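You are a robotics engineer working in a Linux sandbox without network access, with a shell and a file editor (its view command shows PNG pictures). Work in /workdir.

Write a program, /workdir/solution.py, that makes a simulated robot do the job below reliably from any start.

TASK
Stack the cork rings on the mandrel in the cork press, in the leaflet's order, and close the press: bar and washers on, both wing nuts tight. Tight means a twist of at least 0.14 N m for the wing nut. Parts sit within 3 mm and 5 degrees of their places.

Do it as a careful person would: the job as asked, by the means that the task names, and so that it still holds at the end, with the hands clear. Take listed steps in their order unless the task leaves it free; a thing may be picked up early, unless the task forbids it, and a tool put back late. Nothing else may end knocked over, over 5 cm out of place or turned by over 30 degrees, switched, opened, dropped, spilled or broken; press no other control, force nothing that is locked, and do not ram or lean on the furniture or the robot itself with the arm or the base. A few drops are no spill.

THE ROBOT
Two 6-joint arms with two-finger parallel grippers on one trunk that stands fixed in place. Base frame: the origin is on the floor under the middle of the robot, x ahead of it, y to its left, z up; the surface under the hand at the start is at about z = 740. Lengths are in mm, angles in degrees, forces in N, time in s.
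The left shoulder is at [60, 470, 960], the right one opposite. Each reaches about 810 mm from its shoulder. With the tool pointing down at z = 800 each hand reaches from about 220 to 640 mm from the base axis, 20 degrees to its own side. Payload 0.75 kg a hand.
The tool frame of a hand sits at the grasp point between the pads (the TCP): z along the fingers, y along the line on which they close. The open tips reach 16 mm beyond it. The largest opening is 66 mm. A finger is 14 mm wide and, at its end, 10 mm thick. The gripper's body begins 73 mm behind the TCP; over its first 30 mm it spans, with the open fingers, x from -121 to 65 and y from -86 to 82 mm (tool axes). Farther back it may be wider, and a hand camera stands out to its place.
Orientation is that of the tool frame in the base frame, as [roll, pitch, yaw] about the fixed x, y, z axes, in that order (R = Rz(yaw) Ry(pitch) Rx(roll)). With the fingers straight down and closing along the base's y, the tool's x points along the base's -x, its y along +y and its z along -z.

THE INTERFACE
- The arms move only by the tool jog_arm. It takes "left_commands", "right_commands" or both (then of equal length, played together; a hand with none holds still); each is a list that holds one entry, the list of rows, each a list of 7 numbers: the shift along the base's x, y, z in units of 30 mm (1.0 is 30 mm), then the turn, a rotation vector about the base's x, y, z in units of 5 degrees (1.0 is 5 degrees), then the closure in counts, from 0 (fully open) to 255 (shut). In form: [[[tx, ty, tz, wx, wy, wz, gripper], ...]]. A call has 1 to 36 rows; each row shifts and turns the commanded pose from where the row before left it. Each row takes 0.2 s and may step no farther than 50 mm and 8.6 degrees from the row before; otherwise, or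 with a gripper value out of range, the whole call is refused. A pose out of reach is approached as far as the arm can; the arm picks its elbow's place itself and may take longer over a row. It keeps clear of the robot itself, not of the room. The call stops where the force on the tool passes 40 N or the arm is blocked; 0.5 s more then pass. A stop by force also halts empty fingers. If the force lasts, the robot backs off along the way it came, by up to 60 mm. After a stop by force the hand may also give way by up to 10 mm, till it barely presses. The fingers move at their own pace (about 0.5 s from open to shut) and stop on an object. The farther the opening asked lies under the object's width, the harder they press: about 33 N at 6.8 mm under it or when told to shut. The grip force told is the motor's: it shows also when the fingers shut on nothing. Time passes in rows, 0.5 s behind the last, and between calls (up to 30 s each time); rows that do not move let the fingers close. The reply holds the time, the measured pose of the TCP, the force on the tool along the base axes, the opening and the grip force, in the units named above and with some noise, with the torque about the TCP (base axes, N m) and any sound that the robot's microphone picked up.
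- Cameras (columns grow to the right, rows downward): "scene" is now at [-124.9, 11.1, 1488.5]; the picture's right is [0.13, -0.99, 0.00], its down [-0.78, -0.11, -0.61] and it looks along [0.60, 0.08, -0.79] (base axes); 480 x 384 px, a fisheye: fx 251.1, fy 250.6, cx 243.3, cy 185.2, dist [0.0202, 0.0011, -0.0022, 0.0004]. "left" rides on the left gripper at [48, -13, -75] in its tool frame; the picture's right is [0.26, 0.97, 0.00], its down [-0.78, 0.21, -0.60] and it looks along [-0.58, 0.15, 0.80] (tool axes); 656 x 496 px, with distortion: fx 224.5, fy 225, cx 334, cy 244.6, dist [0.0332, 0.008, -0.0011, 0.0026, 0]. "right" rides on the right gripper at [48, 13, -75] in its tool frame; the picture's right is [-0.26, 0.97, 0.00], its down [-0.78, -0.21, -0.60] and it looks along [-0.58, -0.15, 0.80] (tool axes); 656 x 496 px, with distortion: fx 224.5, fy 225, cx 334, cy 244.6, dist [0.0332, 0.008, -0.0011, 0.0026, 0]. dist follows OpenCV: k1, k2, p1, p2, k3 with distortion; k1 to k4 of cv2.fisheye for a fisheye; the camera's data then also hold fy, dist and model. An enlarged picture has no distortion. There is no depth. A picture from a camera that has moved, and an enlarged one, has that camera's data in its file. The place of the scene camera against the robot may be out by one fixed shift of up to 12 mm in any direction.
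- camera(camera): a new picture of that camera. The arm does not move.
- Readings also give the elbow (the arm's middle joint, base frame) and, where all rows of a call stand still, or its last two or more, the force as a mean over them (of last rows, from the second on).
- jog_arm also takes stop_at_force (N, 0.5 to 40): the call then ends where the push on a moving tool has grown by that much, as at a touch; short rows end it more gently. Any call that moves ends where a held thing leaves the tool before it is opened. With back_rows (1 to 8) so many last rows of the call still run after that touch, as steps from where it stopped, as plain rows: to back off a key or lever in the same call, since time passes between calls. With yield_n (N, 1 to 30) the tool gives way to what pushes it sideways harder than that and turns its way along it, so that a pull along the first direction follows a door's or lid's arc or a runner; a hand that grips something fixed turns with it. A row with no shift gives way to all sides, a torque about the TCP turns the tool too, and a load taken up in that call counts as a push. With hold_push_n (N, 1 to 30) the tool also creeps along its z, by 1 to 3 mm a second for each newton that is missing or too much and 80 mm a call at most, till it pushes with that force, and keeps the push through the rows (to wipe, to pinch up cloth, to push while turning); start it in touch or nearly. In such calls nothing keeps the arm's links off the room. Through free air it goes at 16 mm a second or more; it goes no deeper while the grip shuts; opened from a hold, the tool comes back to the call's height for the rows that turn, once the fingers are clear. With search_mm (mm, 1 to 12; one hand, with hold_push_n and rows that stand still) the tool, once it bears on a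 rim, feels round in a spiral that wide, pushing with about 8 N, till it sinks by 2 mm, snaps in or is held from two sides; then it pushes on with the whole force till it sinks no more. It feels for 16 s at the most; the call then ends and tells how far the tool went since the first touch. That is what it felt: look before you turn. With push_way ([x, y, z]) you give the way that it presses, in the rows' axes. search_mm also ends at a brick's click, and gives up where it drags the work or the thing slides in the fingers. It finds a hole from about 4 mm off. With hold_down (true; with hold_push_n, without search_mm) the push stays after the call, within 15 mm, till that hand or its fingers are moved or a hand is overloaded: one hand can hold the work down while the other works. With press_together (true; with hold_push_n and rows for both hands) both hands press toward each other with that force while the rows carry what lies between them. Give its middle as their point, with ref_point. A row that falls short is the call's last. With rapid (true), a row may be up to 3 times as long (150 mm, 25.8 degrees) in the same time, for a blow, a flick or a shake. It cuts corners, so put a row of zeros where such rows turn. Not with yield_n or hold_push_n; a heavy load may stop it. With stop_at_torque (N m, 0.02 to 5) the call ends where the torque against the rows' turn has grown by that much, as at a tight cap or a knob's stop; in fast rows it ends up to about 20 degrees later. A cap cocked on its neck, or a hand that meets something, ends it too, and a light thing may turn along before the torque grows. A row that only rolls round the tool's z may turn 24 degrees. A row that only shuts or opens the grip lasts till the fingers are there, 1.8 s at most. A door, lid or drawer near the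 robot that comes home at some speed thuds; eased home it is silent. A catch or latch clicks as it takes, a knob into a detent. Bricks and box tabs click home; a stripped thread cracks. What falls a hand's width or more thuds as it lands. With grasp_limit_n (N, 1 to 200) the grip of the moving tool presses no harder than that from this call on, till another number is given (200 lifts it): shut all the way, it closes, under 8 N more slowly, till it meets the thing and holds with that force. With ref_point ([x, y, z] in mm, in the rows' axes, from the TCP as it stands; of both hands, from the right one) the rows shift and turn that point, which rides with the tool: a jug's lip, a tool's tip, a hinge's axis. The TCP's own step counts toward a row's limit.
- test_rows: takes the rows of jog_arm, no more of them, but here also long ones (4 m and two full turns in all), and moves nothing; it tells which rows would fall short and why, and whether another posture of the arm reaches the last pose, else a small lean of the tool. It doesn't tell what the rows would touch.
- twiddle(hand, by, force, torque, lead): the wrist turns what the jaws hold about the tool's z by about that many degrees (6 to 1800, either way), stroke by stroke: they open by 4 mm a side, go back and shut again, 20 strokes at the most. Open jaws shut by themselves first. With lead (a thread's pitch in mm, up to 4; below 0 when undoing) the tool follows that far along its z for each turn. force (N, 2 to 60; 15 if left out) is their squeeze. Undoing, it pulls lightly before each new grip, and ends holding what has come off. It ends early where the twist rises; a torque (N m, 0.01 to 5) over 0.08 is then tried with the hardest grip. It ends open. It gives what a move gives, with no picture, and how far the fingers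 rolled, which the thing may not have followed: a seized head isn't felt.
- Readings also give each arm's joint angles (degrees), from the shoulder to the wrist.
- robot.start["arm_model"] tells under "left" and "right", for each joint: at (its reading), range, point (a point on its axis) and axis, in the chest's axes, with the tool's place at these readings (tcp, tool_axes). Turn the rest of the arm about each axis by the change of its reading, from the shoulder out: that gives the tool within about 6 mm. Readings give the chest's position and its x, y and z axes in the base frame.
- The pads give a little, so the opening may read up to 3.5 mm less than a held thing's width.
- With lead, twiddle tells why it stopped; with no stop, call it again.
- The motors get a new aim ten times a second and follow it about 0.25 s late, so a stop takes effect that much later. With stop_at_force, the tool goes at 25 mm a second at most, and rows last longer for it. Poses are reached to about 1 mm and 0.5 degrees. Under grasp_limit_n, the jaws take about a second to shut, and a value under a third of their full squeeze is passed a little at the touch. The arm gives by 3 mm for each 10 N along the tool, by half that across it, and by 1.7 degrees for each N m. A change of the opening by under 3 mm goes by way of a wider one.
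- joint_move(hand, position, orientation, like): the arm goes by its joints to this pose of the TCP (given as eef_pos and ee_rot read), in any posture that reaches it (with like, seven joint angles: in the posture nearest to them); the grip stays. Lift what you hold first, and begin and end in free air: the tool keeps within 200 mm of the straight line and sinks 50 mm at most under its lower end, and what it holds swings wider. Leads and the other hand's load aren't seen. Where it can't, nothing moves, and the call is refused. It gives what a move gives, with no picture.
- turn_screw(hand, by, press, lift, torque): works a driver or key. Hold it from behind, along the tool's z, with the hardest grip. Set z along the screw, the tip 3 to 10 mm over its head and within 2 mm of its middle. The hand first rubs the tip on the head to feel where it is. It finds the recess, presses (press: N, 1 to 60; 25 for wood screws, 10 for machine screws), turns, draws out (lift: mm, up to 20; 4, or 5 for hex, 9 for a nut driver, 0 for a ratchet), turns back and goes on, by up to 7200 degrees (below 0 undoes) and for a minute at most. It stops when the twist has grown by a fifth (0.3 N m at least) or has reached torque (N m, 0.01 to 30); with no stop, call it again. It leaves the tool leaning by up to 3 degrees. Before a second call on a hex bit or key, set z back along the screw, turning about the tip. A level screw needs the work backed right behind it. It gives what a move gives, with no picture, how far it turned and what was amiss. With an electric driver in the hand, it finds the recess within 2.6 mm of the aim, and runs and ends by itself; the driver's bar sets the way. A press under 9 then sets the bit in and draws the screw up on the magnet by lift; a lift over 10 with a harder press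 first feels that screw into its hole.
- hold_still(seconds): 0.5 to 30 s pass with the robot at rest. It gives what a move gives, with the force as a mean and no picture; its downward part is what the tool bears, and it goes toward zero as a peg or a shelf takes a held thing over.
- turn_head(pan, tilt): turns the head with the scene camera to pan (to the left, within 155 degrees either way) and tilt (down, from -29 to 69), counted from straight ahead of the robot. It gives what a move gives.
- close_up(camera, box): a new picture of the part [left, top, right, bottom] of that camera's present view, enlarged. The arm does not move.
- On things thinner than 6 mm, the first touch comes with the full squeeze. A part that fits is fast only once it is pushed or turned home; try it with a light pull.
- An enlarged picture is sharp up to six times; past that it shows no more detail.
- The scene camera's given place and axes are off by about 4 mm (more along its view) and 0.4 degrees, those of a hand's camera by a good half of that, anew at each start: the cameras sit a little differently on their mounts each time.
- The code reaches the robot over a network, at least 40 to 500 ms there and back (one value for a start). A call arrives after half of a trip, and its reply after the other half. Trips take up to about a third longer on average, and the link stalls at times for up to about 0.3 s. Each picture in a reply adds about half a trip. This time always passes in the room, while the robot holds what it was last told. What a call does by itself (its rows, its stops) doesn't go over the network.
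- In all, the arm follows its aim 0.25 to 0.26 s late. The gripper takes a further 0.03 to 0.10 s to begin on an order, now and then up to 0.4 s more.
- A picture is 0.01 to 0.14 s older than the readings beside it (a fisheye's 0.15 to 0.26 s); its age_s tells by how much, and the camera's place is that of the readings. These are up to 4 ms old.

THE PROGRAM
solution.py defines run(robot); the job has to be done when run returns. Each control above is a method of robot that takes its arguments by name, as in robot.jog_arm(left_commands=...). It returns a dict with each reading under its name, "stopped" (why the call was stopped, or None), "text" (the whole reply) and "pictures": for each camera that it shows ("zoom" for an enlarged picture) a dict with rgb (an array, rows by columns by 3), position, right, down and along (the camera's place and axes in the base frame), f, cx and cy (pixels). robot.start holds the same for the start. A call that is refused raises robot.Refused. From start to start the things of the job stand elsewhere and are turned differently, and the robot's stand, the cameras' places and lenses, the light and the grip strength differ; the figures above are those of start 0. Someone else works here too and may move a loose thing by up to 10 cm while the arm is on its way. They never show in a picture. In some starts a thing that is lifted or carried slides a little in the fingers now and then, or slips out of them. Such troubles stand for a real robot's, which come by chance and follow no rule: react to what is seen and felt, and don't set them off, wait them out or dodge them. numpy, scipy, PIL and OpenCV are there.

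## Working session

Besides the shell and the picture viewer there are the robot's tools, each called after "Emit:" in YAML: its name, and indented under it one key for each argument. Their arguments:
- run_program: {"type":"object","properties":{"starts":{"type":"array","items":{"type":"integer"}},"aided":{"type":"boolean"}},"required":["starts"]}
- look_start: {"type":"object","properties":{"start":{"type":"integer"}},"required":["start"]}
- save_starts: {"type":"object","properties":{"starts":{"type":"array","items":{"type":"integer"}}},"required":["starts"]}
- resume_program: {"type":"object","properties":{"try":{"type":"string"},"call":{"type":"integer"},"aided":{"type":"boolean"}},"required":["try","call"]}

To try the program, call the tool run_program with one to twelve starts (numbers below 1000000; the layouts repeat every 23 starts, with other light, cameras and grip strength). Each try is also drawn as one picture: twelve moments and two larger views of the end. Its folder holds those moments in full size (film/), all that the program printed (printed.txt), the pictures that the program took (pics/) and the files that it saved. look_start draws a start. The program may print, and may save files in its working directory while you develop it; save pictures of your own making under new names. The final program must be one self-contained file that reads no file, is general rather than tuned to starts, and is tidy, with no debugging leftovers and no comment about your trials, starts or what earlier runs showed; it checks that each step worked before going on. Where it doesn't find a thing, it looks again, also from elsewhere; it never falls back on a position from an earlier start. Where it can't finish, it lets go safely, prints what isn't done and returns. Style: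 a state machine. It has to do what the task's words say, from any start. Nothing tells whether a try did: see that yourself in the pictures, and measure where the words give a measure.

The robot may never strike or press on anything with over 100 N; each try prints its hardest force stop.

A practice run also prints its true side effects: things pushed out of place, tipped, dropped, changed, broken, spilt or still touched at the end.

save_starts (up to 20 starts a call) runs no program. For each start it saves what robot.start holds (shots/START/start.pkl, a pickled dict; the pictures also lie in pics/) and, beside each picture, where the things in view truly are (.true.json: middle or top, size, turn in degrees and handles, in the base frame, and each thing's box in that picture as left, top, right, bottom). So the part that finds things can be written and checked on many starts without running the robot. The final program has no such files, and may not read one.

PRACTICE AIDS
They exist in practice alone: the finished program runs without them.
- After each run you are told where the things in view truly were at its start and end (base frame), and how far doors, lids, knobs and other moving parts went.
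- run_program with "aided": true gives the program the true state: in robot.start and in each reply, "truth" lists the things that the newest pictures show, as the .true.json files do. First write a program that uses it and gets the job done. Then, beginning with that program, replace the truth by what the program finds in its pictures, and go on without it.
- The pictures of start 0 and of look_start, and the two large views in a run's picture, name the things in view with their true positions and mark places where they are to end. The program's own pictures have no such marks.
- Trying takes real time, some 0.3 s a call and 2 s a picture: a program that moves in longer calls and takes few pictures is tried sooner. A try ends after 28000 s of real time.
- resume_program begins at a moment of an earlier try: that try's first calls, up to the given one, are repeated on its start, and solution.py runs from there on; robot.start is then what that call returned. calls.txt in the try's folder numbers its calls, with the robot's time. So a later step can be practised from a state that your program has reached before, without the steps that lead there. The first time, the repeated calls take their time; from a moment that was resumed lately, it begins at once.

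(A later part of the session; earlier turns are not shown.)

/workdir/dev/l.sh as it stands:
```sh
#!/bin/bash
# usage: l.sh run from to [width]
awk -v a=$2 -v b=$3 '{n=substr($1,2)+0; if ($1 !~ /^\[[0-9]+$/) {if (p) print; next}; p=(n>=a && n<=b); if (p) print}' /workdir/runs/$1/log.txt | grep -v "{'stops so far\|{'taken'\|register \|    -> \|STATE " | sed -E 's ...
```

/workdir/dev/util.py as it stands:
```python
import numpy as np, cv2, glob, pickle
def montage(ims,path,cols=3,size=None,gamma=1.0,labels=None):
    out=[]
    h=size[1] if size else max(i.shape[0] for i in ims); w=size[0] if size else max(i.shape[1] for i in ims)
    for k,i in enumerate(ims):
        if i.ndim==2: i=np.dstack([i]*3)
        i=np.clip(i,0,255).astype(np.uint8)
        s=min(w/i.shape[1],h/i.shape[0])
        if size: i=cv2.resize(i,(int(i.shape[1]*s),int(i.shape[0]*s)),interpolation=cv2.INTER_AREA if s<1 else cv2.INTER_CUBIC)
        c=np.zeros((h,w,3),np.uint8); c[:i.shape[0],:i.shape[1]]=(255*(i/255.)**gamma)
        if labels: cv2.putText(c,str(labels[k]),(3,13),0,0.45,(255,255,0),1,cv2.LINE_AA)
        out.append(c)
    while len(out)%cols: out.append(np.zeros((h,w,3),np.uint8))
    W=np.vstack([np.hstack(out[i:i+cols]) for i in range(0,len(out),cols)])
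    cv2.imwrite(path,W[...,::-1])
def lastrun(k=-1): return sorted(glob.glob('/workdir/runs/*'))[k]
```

Emit:
run_program:
  starts: [1,2]

```text
start 1: the program ran to its end; ended at 628 s after 345 calls; force stops 0; side effects: none; picture: runs/032_start1/film.png
truly, at the start (base frame, mm): burl cork ring middle [591.0, 445.0, 746.0], turned -141.0 degrees; burl cork ring middle [327.0, 75.0, 746.0], turned 105.0 degrees; trim cork ring middle [318.0, 133.0, 743.0], turned -108.0 degrees; plain cork ring middle [270.0, 236.0, 746.0], turned -123.0 degrees; plain cork ring middle [461.0, 520.0, 746.0], turned 109.0 degrees; plain cork ring middle [340.0, 275.0, 757.0], turned -125.0 degrees; trim cork ring middle [514.0, 100.0, 743.0], turned 40.0 degrees; plain cork ring middle [424.0, 126.0, 750.0], turned -13.0 degrees; plain cork ring middle [552.0, 176.0, 746.0], turned 104.0 degrees; plain cork ring middle [319.0, 469.0, 746.0], turned -150.0 degrees; trim cork ring middle [569.0, 304.0, 743.0], turned -55.0 degrees; burl cork ring middle [474.0, 390.0, 758.0], turned 86.0 degrees; steel mandrel middle [460.0, -324.0, 836.0], turned 97.0 degrees; press bar middle [504.0, -145.0, 752.0], turned 47.0 degrees; wide washer middle [385.0, -373.0, 746.0], turned -90.0 degrees; wide washer middle [333.0, -96.0, 741.0], turned 90.0 degrees
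truly, at the end (base frame, mm): burl cork ring middle [591.0, 445.0, 746.0], turned -141.0 degrees; burl cork ring middle [327.0, 75.0, 746.0], turned 105.0 degrees; trim cork ring middle [318.0, 133.0, 743.0], turned -108.0 degrees; plain cork ring middle [270.0, 236.0, 746.0], turned -123.0 degrees; plain cork ring middle [461.0, 520.0, 746.0], turned 109.0 degrees; plain cork ring middle [340.0, 275.0, 757.0], turned -125.0 degrees; trim cork ring middle [514.0, 100.0, 743.0], turned 40.0 degrees; plain cork ring middle [424.0, 126.0, 750.0], turned -13.0 degrees; plain cork ring middle [552.0, 176.0, 746.0], turned 104.0 degrees; plain cork ring middle [319.0, 469.0, 746.0], turned -150.0 degrees; trim cork ring middle [569.0, 304.0, 743.0], turned -55.0 degrees; burl cork ring middle [474.0, 390.0, 758.0], turned 86.0 degrees; steel mandrel middle [460.0, -324.0, 836.0], turned 97.0 degrees; press bar middle [504.0, -145.0, 752.0], turned 47.0 degrees; wide washer middle [385.0, -373.0, 746.0], turned -90.0 degrees; wide washer middle [333.0, -96.0, 741.0], turned 90.0 degrees

start 2: the program ran to its end; ended at 515 s after 305 calls; force stops 0; side effects: none; picture: runs/032_start2/film.png
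truly, at the start (base frame, mm): burl cork ring middle [477.0, 408.0, 754.0], turned -107.0 degrees; burl cork ring middle [463.0, 485.0, 746.0], turned 22.0 degrees; trim cork ring middle [625.0, 294.0, 743.0], turned -129.0 degrees; plain cork ring middle [356.0, 138.0, 746.0], turned -16.0 degrees; plain cork ring middle [339.0, 55.0, 746.0], turned 179.0 degrees; plain cork ring middle [402.0, 242.0, 758.0], turned 161.0 degrees; trim cork ring middle [621.0, 140.0, 743.0], turned 16.0 degrees; plain cork ring middle [367.0, 305.0, 751.0], turned -4.0 degrees; plain cork ring middle [411.0, -68.0, 746.0], turned 48.0 degrees; plain cork ring middle [576.0, 70.0, 746.0], turned -133.0 degrees; trim cork ring middle [488.0, 135.0, 746.0], turned -29.0 degrees; burl cork ring middle [448.0, 182.0, 754.0], turned 168.0 degrees; steel mandrel middle [537.0, -306.0, 836.0], turned 91.0 degrees; press bar middle [420.0, -238.0, 760.0], turned -110.0 degrees; wide washer middle [607.0, -257.0, 741.0], turned 155.0 degrees; wide washer middle [401.0, 27.0, 741.0], turned 37.0 degrees
truly, at the end (base frame, mm): burl cork ring middle [477.0, 408.0, 754.0], turned -107.0 degrees; burl cork ring middle [463.0, 485.0, 746.0], turned 22.0 degrees; trim cork ring middle [625.0, 294.0, 743.0], turned -129.0 degrees; plain cork ring middle [356.0, 138.0, 746.0], turned -16.0 degrees; plain cork ring middle [339.0, 55.0, 746.0], turned 179.0 degrees; plain cork ring middle [402.0, 242.0, 758.0], turned 161.0 degrees; trim cork ring middle [621.0, 140.0, 743.0], turned 16.0 degrees; plain cork ring middle [367.0, 305.0, 751.0], turned -4.0 degrees; plain cork ring middle [411.0, -68.0, 746.0], turned 48.0 degrees; plain cork ring middle [576.0, 70.0, 746.0], turned -133.0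 degrees; trim cork ring middle [488.0, 135.0, 746.0], turned -29.0 degrees; burl cork ring middle [448.0, 182.0, 754.0], turned 168.0 degrees; steel mandrel middle [537.0, -306.0, 836.0], turned 91.0 degrees; press bar middle [420.0, -238.0, 760.0], turned -110.0 degrees; wide washer middle [607.0, -257.0, 741.0], turned 155.0 degrees; wide washer middle [401.0, 27.0, 741.0], turned 37.0 degrees
```

```bash
cd /workdir; for d in runs/032*; do echo $d; grep -E "TOUCH|TROUBLE|skip| ! " $d/log.txt | cut -c1-170; done
```

```text
runs/032_start1
[62 143s] TOUCH 0 0 5 8.06 0.0 low 1.15 1.15 1.15 False [0. 0. 1.] 17.17
[79 172s] TOUCH 0 20 9 1.47 0.0 low 0.31 0.25 0.23 True [0.35 0.08 0.93] 18.26
[96 200s] TOUCH 0 40 9 5.48 0.0 low -0.07 0.09 0.76 True [0.65 0.05 0.76] 18.5
[109 226s] TOUCH 0 -20 5 10.57 0.0 low 1.46 1.42 1.29 True [-0.34 -0.    0.94] 16.84
[125 252s] TOUCH 0 -35 9 7.55 0.0 low 3.65 3.3 2.83 True [-0.59 -0.02  0.81] 16.65
[142 283s] TOUCH 12 0 8 13.16 0.0 low 0.98 0.98 0.98 False [0.04 0.23 0.97] 17.27
[158 308s] TOUCH 24 0 8 9.42 0.0 low 2.85 2.85 2.85 False [-0.    0.41  0.91] 18.09
[170 327s] TOUCH 36 0 5 8.83 0.0 low 3.52 3.52 3.52 False [0.01 0.59 0.81] 17.47
[183 349s] TOUCH -12 0 5 9.83 0.0 low 1.7 1.7 1.7 False [ 0.   -0.2   0.98] 17.71
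[200 375s] TOUCH -24 0 9 10.47 0.0 low 2.93 2.93 2.93 False [ 0.02 -0.41  0.91] 18.29
[216 400s] TOUCH -36 0 9 6.83 0.0 low 4.67 4.67 4.67 False [ 0.05 -0.6   0.8 ] 18.79
[230 424s] TOUCH 25 25 6 7.9 0.0 low 1.56 1.56 1.56 False [0.42 0.39 0.82] 18.88
[245 450s] TOUCH -25 25 6 8.48 0.0 low 1.76 1.76 1.76 False [ 0.43 -0.37  0.82] 19.21
[257 474s] TOUCH 25 -25 4 8.33 0.0 low 4.42 4.61 5.5 True [-0.41  0.4   0.82] 19.84
[270 496s] TOUCH -25 -25 5 8.31 0.0 low 5.06 5.06 5.06 False [-0.41 -0.42  0.81] 19.34
[287 525s] TOUCH 6 0 9 8.39 0.0 low 0.66 0.66 0.66 False [0.04 0.11 0.99] 17.05
[299 546s] TOUCH -6 0 4 12.69 0.0 low 1.04 1.04 1.04 False [ 0.02 -0.13  0.99] 17.31
[314 570s] TOUCH 0 8 8 9.63 0.0 low -0.01 -0.01 -0.01 False [ 0.15 -0.01  0.99] 17.08
[327 593s] TOUCH 0 -8 5 11.67 0.0 low -0.09 -0.07 -0.15 True [-0.14 -0.01  0.99] 15.91
[328 596s] skip 0 55
[342 619s] TOUCH 0 0 7 9.41 0.0 low -0.24 -0.24 -0.24 False [ 0.01 -0.    1.  ] 15.84
runs/032_start2
[60 128s] TOUCH 0 0 6 10.66 0.0 low -0.04 -0.03 -0.03 False [-0.01 -0.    1.  ] 15.99
[74 151s] TOUCH 0 20 6 8.38 0.0 low -0.37 -0.37 -0.37 False [0.35 0.   0.94] 17.59
[89 178s] TOUCH 0 40 6 7.62 0.0 low -1.09 -1.09 -1.09 False [0.63 0.01 0.77] 16.7
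[102 199s] TOUCH 0 -20 5 8.05 0.0 low 1.74 1.74 1.74 False [-0.34  0.    0.94] 17.3
[114 217s] TOUCH 0 -35 4 7.52 0.0 low 2.52 2.52 2.52 False [-0.57 -0.01  0.82] 16.58
[127 237s] TOUCH 12 0 5 14.34 0.0 low 0.78 0.78 0.78 False [0.04 0.2  0.98] 17.09
[139 255s] TOUCH 24 0 4 10.76 0.0 low 2.26 2.26 2.26 False [-0.    0.41  0.91] 17.49
[150 269s] TOUCH 36 0 4 7.94 0.0 low 2.91 2.91 2.91 False [0.   0.59 0.81] 16.81
[163 291s] TOUCH -12 0 5 9.73 0.0 low 1.01 1.01 0.62 True [ 0.   -0.22  0.98] 16.59
[176 309s] TOUCH -24 0 6 14.49 0.0 low 1.59 1.85 2.17 True [ 0.03 -0.4   0.92] 17.75
[187 324s] TOUCH -36 0 4 7.8 0.0 low 3.88 4.11 4.45 True [ 0.   -0.59  0.81] 18.38
[201 348s] TOUCH 25 25 6 13.14 0.0 low 0.71 0.71 0.71 False [0.41 0.41 0.82] 17.9
[214 374s] TOUCH -25 25 5 9.73 0.0 low 1.91 2.39 3.1 True [ 0.41 -0.4   0.82] 20.31
[224 393s] TOUCH 25 -25 2 10.86 0.0 low 4.67 4.67 4.67 False [-0.41  0.4   0.82] 19.02
[236 411s] TOUCH -25 -25 4 8.08 0.0 low 4.48 4.41 3.67 True [-0.38 -0.43  0.82] 18.04
[249 430s] TOUCH 6 0 5 8.42 0.0 low 0.69 0.73 0.38 True [0.   0.11 0.99] 16.48
[262 449s] TOUCH -6 0 5 12.51 0.0 low -0.05 0.06 -0.07 True [ 0.03 -0.1   0.99] 16.28
[276 470s] TOUCH 0 8 6 14.7 0.0 low -0.3 -0.3 -0.3 False [ 0.18 -0.04  0.98] 17.0
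[289 489s] TOUCH 0 -8 5 14.19 0.0 low 0.76 0.73 0.4 True [-0.14  0.    0.99] 16.45
[290 491s] skip 0 55
[301 507s] TOUCH 0 0 5 9.67 0.0 low -0.37 -0.37 -0.81 True [ 0.02 -0.    1.  ] 15.33
```

```bash
cd /workdir
grep -hE "hooked|dragged|DRAG" runs/0[23]*/log.txt | cut -c1-150 | tail -60; ls runs/*/ov/*hooked*
```

```text
[409 799s] MOVE left red [472.71  46.45 746.01] 11.73 DRAG [ 5.21 29.54  0.  ]
[415 838s] STATE DRAG
[418 845s] hooked [-0.29 -1.71  1.38] 7.39
[420 849s] dragged [ 2.89 21.22  1.1 ] 3.81
[444 814s] MOVE right plain [618.28 -42.42 746.33] 1.0 DRAG [ 15.63 -88.63   0.  ]
[451 843s] STATE DRAG
[453 848s] hooked [2.36 3.3  8.78] 7.15
[455 854s] dragged [ 14.63 -77.58  -3.73] 0.81
[504 879s] MOVE right washer [ 478.8  -143.87  755.3 ] 37.56 DRAG [30.  0.  0.]
[509 903s] STATE DRAG
[519 918s] hooked [ 0.75  0.03 -3.14] 4.77
[521 921s] dragged [25.46  3.38 -6.84] 3.28
[638 1126s] MOVE left nut [406.8   42.07 745.47] 10.64 DRAG [-30.   0.   0.]
[405 807s] MOVE left red [472.65  46.41 745.61] 10.75 DRAG [ 5.21 29.54  0.  ]
[411 846s] STATE DRAG
[417 856s] hooked [ 0.13  0.46 -1.31] 3.44
[419 858s] dragged [ 2.11 16.69  5.48] 0.25
[613 1212s] MOVE right washer [504.35 -12.92 741.33] 2.18 DRAG [  60.   -103.92    0.  ]
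[619 1252s] STATE DRAG
[627 1266s] hooked [1.26 1.51 3.75] 7.59
[628 1268s] MOVE right washer [504.81 -13.52 741.16] 0.0 DRAG [  60.   -103.92    0.  ]
[633 1303s] STATE DRAG
[637 1310s] hooked [2.28 3.42 4.98] 3.88
[638 1312s] MOVE left washer [502.26 -10.45 741.16] 0.0 DRAG [ 60.   103.92   0.  ]
[648 1370s] STATE DRAG
[660 1389s] hooked [-0.86  0.24 -2.41] 3.61
[662 1397s] dragged [57.66 99.43 -1.89] 3.67
[622 1130s] MOVE right washer [550.1  -78.09 741.47] 2.24 DRAG [  26.05 -147.72    0.  ]
[628 1168s] STATE DRAG
[635 1178s] hooked [3.1 1.7 4.9] 4.21
[636 1180s] MOVE right washer [550.82 -77.86 740.92] 0.0 DRAG [  26.05 -147.72    0.  ]
[641 1210s] STATE DRAG
[648 1220s] hooked [0.42 0.84 3.93] 6.77
[649 1222s] MOVE right washer [547.36 -76.27 741.09] 0.0 DRAG [  26.05 -147.72    0.  ]
[654 1254s] STATE DRAG
[661 1263s] hooked [2.59 1.77 3.94] 3.71
runs/030_start26/ov/0419_hooked.jpg
runs/030_start42/ov/0454_hooked.jpg
runs/031_start23/ov/0520_hooked.jpg
runs/031_start26/ov/0418_hooked.jpg
runs/031_start39/ov/0661_hooked.jpg
```

```bash
cd /workdir/dev; python3 - <<'E'
from util import *
import cv2,glob
F=sorted(glob.glob('/workdir/runs/*/ov/*hooked*'))
montage([cv2.imread(f)[...,::-1] for f in F],'/workdir/pics/a.jpg',3,(560,423),labels=[f[14:25] for f in F])
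E
```

```text
(no output)
```

View /workdir/pics/a.jpg

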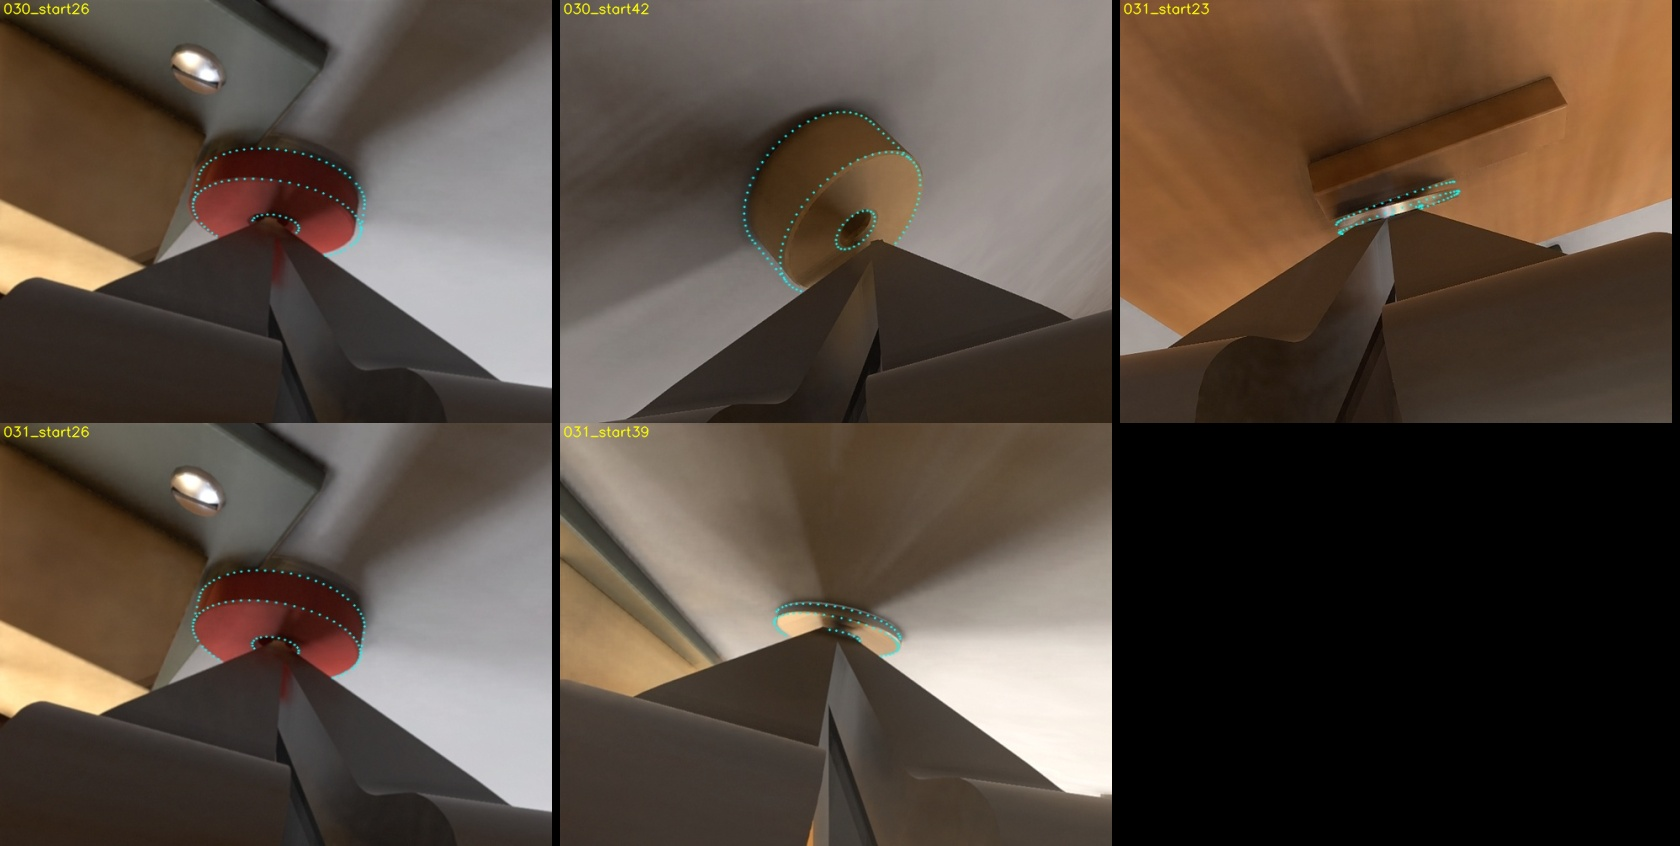

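```bash
cd /workdir; for r in 23 26 39; do echo == $r; grep -E "STROKE [-0-9]|twist|left the tool" runs/031_start$r/log.txt | awk '/ twist / && $3=="twist" {if ($5>0.045) printf "[q%s t%s m%s o%s] ",$4,$5,$7,$8; next} /STROKE/ {printf "\n%s y%s gap %s tot %s tw %s | ",$1,$4,$6,$9,$11} /left the tool/ {printf " LEFT "}' | awk 'NR>14' | cut -c1-330; echo; done
```

```text
== 23
[960 y-34.06 gap 2.85 tot 939.27 tw 0 | 
[999 y-34.4 gap 2.03 tot 1122.56 tw 0.0 | [q88.8 t0.05 m-0.05 o19.8] [q106.8 t0.05 m-0.05 o20.1] [q118.8 t0.05 m-0.09 o19.9] 
[1038 y-34.85 gap 1.02 tot 1305.71 tw 0.04 | [q82.9 t0.06 m-0.09 o20.0] [q89.0 t0.05 m-0.07 o19.7] 
[1086 y-34.73 gap 0.87 tot 1489.0 tw 0.02 | [q-41.0 t0.05 m-0.04 o20.1] [q37.0 t0.05 m-0.09 o20.0] [q55.0 t0.05 m-0.06 o19.9] [q67.0 t0.05 m-0.06 o20.0] [q121.0 t0.05 m-0.05 o20.0] 
[1128 y-34.13 gap 0.29 tot 1666.5 tw 0.05 | 
[1171 y-34.31 gap -0.25 tot 1843.8 tw 0.02 | 
[1227 y82.23 gap 0.37 tot 1586.53 tw -0.03 | 
[1267 y82.01 gap 0.47 tot 1757.85 tw 0.03 | [q80.9 t0.07 m-0.07 o20.3] [q86.9 t0.07 m-0.15 o20.2] [q92.9 t0.07 m-0.16 o20.2] [q98.5 t0.1 m-0.28 o21.0] [q100.4 t0.11 m-0.25 o21.0] [q102.1 t0.13 m-0.28 o21.0] [q104.0 t0.14 m-0.33 o21.1] [q106.2 t0.13 m-0.29 o21.1] [q108.1 t0.13 m-0.3 o21.1] [q109.9 t0.15 m-0.33 o21.1] [q111.3 t0.2
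[1320 y81.95 gap -0.4 tot 1933.04 tw 0.38 | [q-5.8 t0.08 m-0.19 o20.1] [q0.1 t0.08 m-0.23 o20.3] [q5.8 t0.11 m-0.31 o20.5] [q7.8 t0.11 m-0.27 o20.7] [q10.3 t0.07 m-0.31 o20.7] [q15.9 t0.1 m-0.36 o20.7] [q17.0 t0.18 m-0.51 o21.0] [q18.5 t0.22 m-0.68 o21.4] [q19.9 t0.27 m-0.85 o21.9] [q21.6 t0.29 m-1.02 o22.6] [q22.7 t0.37 m-1.16 
[1364 y-34.21 gap -1.03 tot 1923.41 tw 0.37 | [q-72.8 t0.07 m-0.24 o21.0] [q-68.6 t0.22 m-0.74 o22.8] [q-67.8 t0.32 m-0.98 o22.9] [q-65.6 t0.3 m-0.94 o24.7] [q-64.2 t0.35 m-1.09 o25.1] 
[1393 y82.11 gap -1.7 tot 1944.66 tw 0.35 | 

== 26
[887 y-83.37 gap 1.59 tot 1136.39 tw 0.03 | 
[930 y-83.77 gap 1.28 tot 1319.74 tw 0.03 | [q115.6 t0.05 m-0.07 o20.0] 
[968 y-83.27 gap 1.7 tot 1496.87 tw 0.03 | 
[1022 y33.86 gap 0.24 tot 1301.07 tw -0.01 | [q86.4 t0.05 m-0.07 o20.0] 
[1063 y32.91 gap 1.32 tot 1484.29 tw 0.03 | 
[1102 y32.19 gap 0.09 tot 1667.63 tw 0.03 | 
[1146 y32.18 gap -1.32 tot 1845.25 tw 0.01 | 
[1200 y-82.24 gap -0.4 tot 1680.63 tw 0.0 | 
[1241 y-83.66 gap -0.92 tot 1858.01 tw 0.0 | [q-24.0 t0.06 m-0.19 o20.7] [q-18.1 t0.07 m-0.23 o20.7] [q-12.3 t0.08 m-0.27 o21.2] [q-6.2 t0.08 m-0.29 o21.4] [q-1.5 t0.18 m-0.67 o22.2] [q-0.2 t0.24 m-0.81 o23.2] [q0.5 t0.35 m-1.07 o22.9] 
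[1261 y-83.64 gap -0.64 tot 1915.29 tw 0.35 |  LEFT [q-8.4 t0.05 m-0.29 o21.7] [q-2.6 t0.07 m-0.26 o22.0] [q2.3 t0.16 m-0.59 o23.5] [q3.9 t0.19 m-0.72 o24.2] [q5.4 t0.24 m-0.88 o25.1] [q6.9 t0.28 m-1.0 o25.8] [q10.9 t0.11 m-0.42 o25.1] [q13.1 t0.09 m-0.46 o24.4] [q18.3 t0.16 m-0.63 o25.1] [q20.6 t0.13 m-0.53 o25.1] [q22.3 t0.16 
[1313 y32.65 gap -2.06 tot 1945.02 tw 0.15 | [q-1.0 t0.17 m-0.61 o22.2] [q0.2 t0.24 m-0.89 o22.1] [q1.6 t0.29 m-1.04 o23.1] [q3.0 t0.34 m-1.2 o23.9] [q5.0 t0.34 m-1.19 o25.3] [q6.3 t0.39 m-1.35 o25.9] 
[1334 y32.4 gap -1.05 tot 1960.11 tw 0.39 | [q-1.4 t0.18 m-0.61 o22.3] [q-0.7 t0.29 m-0.97 o22.3] [q0.6 t0.34 m-1.2 o22.9] [q2.7 t0.34 m-1.11 o24.9] [q3.9 t0.4 m-1.31 o25.2] 
[1359 y-82.61 gap -1.27 tot 1927.98 tw 0.4 | 

== 39
[1123 y-88.0 gap 3.41 tot 1132.15 tw 0 | 
[1162 y-88.18 gap 2.18 tot 1315.65 tw -0.0 | 
[1209 y-88.84 gap 1.34 tot 1499.45 tw -0.03 | 
[1238 y28.19 gap 0.33 tot 1246.99 tw 0.02 | 
[1284 y28.5 gap 1.38 tot 1424.76 tw -0.01 | 
[1323 y27.8 gap 1.21 tot 1608.67 tw -0.03 | 
[1361 y27.82 gap 0.01 tot 1786.72 tw -0.04 | 
[1412 y-88.08 gap 0.2 tot 1676.84 tw 0.02 | 
[1455 y-88.52 gap -0.02 tot 1859.87 tw 0.03 | [q-17.6 t0.07 m-0.2 o20.4] [q-11.9 t0.09 m-0.27 o20.4] [q-6.0 t0.1 m-0.27 o20.7] [q-3.8 t0.08 m-0.27 o20.8] [q0.4 t0.24 m-0.65 o21.5] [q1.9 t0.28 m-0.94 o21.9] [q2.9 t0.36 m-1.07 o22.7] 
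[1476 y-87.86 gap 0.04 tot 1919.28 tw 0.36 |  LEFT [q61.5 t0.08 m-0.21 o20.6] [q67.3 t0.09 m-0.25 o20.6] [q73.2 t0.1 m-0.25 o20.8] [q75.4 t0.08 m-0.31 o20.8] [q80.0 t0.2 m-0.7 o22.0] [q80.8 t0.3 m-0.9 o22.2] [q82.1 t0.36 m-1.11 o22.9] 
[1528 y27.69 gap -0.88 tot 1930.11 tw 0.36 |  LEFT [q0.2 t0.18 m-0.57 o21.8] [q1.2 t0.27 m-0.82 o21.8] [q2.0 t0.37 m-1.0 o22.1] 
[1554 y-87.79 gap -1.87 tot 1928.62 tw 0.37 |  LEFT 
```

```bash
cd /workdir; dev/l.sh 031_start23 504 680 150 | grep -v "sink\|near\|mouth" | head -70
```

```text
504 fitted washer 0.76 [-0.33 -0.32 0.31] 918.16 0.16 -79.89
504 PLACED washer 15 0.76 [-0.33 -0.32 0.31 0.12 0.06 0.]
504 move washer 4.97 [inf inf 4.97] 0.93
504 MOVE right washer [478.8 -143.87 755.3] 37.56 DRAG [30. 0. 0.]
509 sight washer 0.7 [0.38 -0.13 1.53 1.81 -0. -0.09] [479.18 -144. 756.83] 35.75
511 sight washer 0.47 [-0.7 -0.3 -0.86 0.02 0.14 -0.1] [478.48 -144.3 755.97] 35.74
519 hooked [0.75 0.03 -3.14] 4.77
521 dragged [25.46 3.38 -6.84] 3.28
524 sight washer 0.54 [-1.29 -3.5 1.01 5.27 -0.53 0.] [502.65 -144.42 749.01] 5.3
524 move washer 3.57 [6.22 3.57] 0.93
524 MOVE right washer [502.65 -144.42 749.01] 5.3 10 0 23.8 37.8 0 to [350. -30. 741.]
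529 sight washer 0.58 [0.34 1.04 -0.03 -1.47 -0.78 -0.09] [502.99 -143.38 748.98] 4.02
531 sight washer 0.74 [0.43 0.3 0.16 -3. 1.09 0.] [503.42 -143.08 749.13] 0.83
534 at part [0.51 0.57 -0.14 -0.18 0.02 0.07] 5.45
535 gripped 22.6 23.1
537 inspect 0.54 [-2. 0.03 0.34 1.34 0.58 -0.24] 22.6
544 laid [0.73 0.86 0.64 0.48 -0.22 0.09] 8.07
548 sight washer 0.72 [1.17 1.93 0.07 1.33 -0.63 0.] [351.17 -28.07 741.07] 1.47
548 move washer 1.25 [1.25] 0.93
548 MOVE left washer [351.17 -28.07 741.07] 0.0 20 0 23.8 37.8 0 to [478.05 81.87 918.35]
556 sight washer 0.68 [0. -1.72 -0.54 -0.17 0.02 0.] [351.17 -29.79 740.52] 0.17
558 sight washer 0.76 [-0.65 0.1 0.23 -0.65 -0.29 0.] [350.52 -29.69 740.75] 0.86
562 at part [0.17 -1.14 -0.01 -0.66 -0.27 0.29] 5.9
563 gripped 0.0 16.8
564 TROUBLE the washer wasn't gripped
565 move washer 1.12 [1.12] 0.69
565 MOVE left washer [351.17 -29.79 741.02] 0.0 10 0 23.8 37.8 0 to [478.05 81.87 918.35]
570 sight washer 0.05 [4.64 6.61 1.3 -1.47 2.01 0.] [355.81 -23.18 742.32] 2.49
570 TROUBLE the washer isn't where it was seen
584 found [('washer', 314.0, 56.0, 741.0, 1, 0.8), ('nut', 579.0, -15.0, 744.0, 2, 0.61), ('nut', 409.0, 42.0, 744.0, 2, 0.58)] missing []
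584 move washer 1.35 [1.35] 1.14
584 MOVE left washer [314.41 55.51 740.96] 0.75 10 0 23.8 37.8 0 to [478.05 81.87 918.35]
589 sight washer 0.71 [0.81 -0.4 -0.9 -0.38 -0.85 0.] [315.22 55.11 740.07] 0.22
591 sight washer 0.75 [-0.68 0.55 -0.1 -0.44 -0.63 0.] [314.53 55.66 739.96] 0.98
594 at part [-0.02 0.34 1. -0.01 -0.01 -0.26] 13.85
595 gripped 22.8 23.0
598 ! jog_arm {'stopped': 'stopped in row 10 (left hand): the held thing left the tool; the commanded pose is now the measured one', 'heard': 'thud', 
598 TROUBLE the hand couldn't get there
612 found [('washer', 386.0, 77.0, 741.0, 1, 0.72), ('nut', 579.0, -15.0, 744.0, 2, 0.6), ('nut', 407.0, 42.0, 745.0, 11, 0.56)] missing []
612 move washer 1.89 [1.89] 1.18
612 MOVE left washer [385.55 77.26 741.35] 1.33 30 0 23.8 37.8 0 to [478.05 81.87 918.35]
618 sight washer 0.75 [0.63 0.67 -0.9 0.52 -2. 0.01] [386.18 77.93 740.46] 0.81
620 sight washer 0.82 [-0.79 0.09 0.62 0.22 0.69 0.] [385.39 78.02 741.07] 0.19
622 at part [0.45 -1.56 -0.51 -0.1 0.15 -0.13] 6.7
623 gripped 22.2 22.9
629 inspect 0.88 [-0.37 0.04 0.14 0.13 0.07 -0.08] 22.2
634 down 0 [0.57 0.91 -2.] 0.37
638 fitted washer 0.53 [0.49 -0.31 -0.07] 918.15 0.83 -9.95
638 PLACED washer 16 0.53 [0.49 -0.31 -0.07 0.89 -0.28 0.]
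638 move nut 6.06 [6.1 9.47 8.59 6.06] 0.54
638 MOVE left nut [406.8 42.07 745.47] 10.64 DRAG [-30. 0. 0.]
645 sight nut 0.54 [0.83 0.19 -0.27 -4.25 -9.48 -11.75] [407.62 42.27 745.21] 0.29
645 TROUBLE the nut lies otherwise than it seemed
646 move nut 3.57 [3.57 5.57] 0.54
646 MOVE left nut [407.62 42.27 744.21] 0.0 40 0 14.8 33.0 -30 to [478.37 -34.13 923.85]
651 sight nut 0.39 [0.68 0.71 0.4 0.25 -0.11 -2.91] [408.3 42.98 744.61] 0.27
651 TROUBLE the nut isn't where it was seen
665 found [('nut', 579.0, -15.0, 744.0, 2, 0.61), ('nut', 409.0, 42.0, 744.0, 2, 0.59)] missing ['nut']
671 swept [407.62 42.27 744.] [('nut', 409.0, 42.0, 744.0, 1, 0.78)]
671 move nut 4.31 [4.31 5.47] 0.54
671 MOVE right nut [408.8 42.35 744.44] 0.84 40 0 14.8 38.07 -42 to [478.37 -34.13 923.85]
680 sight nut 0.62 [-0.44 0.02 0.69 -1.17 -1.09 -1.47] [408.36 42.38 745.13] 1.05
```

```bash
cd /workdir; dev/l.sh 031_start39 196 256 150 | head -70;  dev/l.sh 031_start39 396 410 150
```

```text
197 sight plain 0.82 [0.76 -0.27 0.08 0.1 0.03 -0.] [299.75 -68.76 747.29] 0.26
198 at part [-0.57 -0.17 0.44 0.09 0.25 -0.12] 3.42
199 gripped 30.2 33.3
205 inspect 0.84 [-0.71 -0.2 0.13 -0.17 -0.53 0.04] 30.2
205 mouth 0.49 34 [0.58 0.29 -0.]
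206 near [1.11 1.61 7.7] 2.59
207 sink 3.0 -> [0.24 -1.51 3.] miss [0.13 -1.63] 3.0 0
208 sink 3.0 -> [0.14 -0.14 1.73] miss [0.08 -0.21] 3.6 0
209 sink -4.0 -> [1.1 1.42 1.65] miss [1.04 1.36] 11.08 5.58
210 inspect 0.85 [-0.01 0.01 -0.01 0.01 -0. -0.] 30.2
210 TROUBLE the plain didn't go on
214 inspect 0.85 [-0. -0. 0.01 0.03 -0.03 -0.] 30.2
214 mouth 0.41 19 [-3.31 4.71 0.]
215 near [-1.6 -1.05 4.67] -0.21
216 sink 3.0 -> [-0.14 0.63 5.2] miss [-0.33 0.4] 2.36 0
217 sink -4.0 -> [-0.82 -1.26 -0.21] miss [-0.81 -1.25] 0.69 0
218 sink -4.21 -> [0.28 1.05 -1.08] miss [0.32 1.09] 2.92 2.25
219 sink -5.08 -> [0.37 0.08 -0.77] miss [0.39 0.11] 5.44 6.87
220 sink -4.77 -> [-0.42 0.71 -1.25] miss [-0.37 0.76] 6.28 9.92
221 sink -5.25 -> [0.31 1.54 -1.47] miss [0.37 1.61] 12.48 13.48
222 inspect 0.81 [-0. -0.01 -0.01 0. 0.01 -0.] 30.2
222 TROUBLE the plain didn't go on
226 inspect 0.84 [-0.01 0. 0.02 0.02 -0.02 -0.] 30.2
226 mouth 0.49 36 [0.21 0.85 -0.]
227 near [0.17 -0.71 10.25] 3.22
228 sink 3.0 -> [-0.67 -0.27 3.23] miss [-0.77 -0.39] 2.95 0
229 sink 3.0 -> [-0.5 -0.1 1.8] miss [-0.55 -0.16] 2.23 0
230 sink -4.0 -> [0.9 1.45 0.34] miss [0.89 1.44] 5.28 2.88
231 sink -4.0 -> [0.87 0.89 -0.76] miss [0.9 0.91] 7.05 5.01
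232 sink -4.76 -> [0.91 0.94 -0.24] miss [0.92 0.95] 8.11 10.05
233 inspect 0.84 [-0.01 0. 0. -0.04 -0.03 0.01] 30.2
233 TROUBLE the plain didn't go on
237 inspect 0.85 [0.01 -0. -0.01 0.02 0. -0.] 30.2
237 mouth 0.41 34 [0.13 -0.85 -0.]
238 near [-0.66 2.31 10.41] 3.01
239 sink 3.0 -> [0.46 -1.63 5.31] miss [0.28 -1.84] 1.94 0
240 sink 3.0 -> [0.99 -0.03 2.7] miss [0.9 -0.13] 2.93 0
241 sink 3.0 -> [0.63 -0.46 1.06] miss [0.59 -0.51] 2.73 0
242 sink -4.0 -> [2.11 1.58 0.65] miss [2.08 1.55] 7.14 4.24
243 sink -4.0 -> [1.79 1.76 -0.33] miss [1.8 1.77] 8.62 6.93
244 inspect 0.83 [0.01 0. -0.02 -0.04 0.01 0.01] 30.2
244 TROUBLE the plain didn't go on
248 inspect 0.86 [-0. -0.01 0.01 0.01 -0.03 -0.] 30.2
248 mouth 0.66 34 [2.1 1.39 -0.]
249 near [-0.53 -0.21 13.52] 3.04
250 sink 3.0 -> [-0.48 -1.15 -1.9] miss [-0.43 -1.08] 0.04 0
251 sink -7.9 -> [0.39 -0.79 -9.1] miss [0.67 -0.47] -0.07 0
252 inspect 0.85 [0.01 0.01 -0.01 -0.02 0.03 0.01] 30.2
253 down 70.95 [-0.75 -0.45 67.77] 2.71
401 sight plain 0.86 [-0.91 -0.68 1.39 -0.12 0.78 -0.12] [414. 222.8 758.13] 12.86
403 sight plain 0.86 [0.22 0.5 0.04 0.09 -0.02 0.02] [414.22 223.29 758.16] 12.83
405 at part [-0.62 -0.54 -0.6 -0.16 0.18 0.55] 2.85
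406 ! jog_arm {'heard': 'thud'}
406 gripped 30.0 33.3
```

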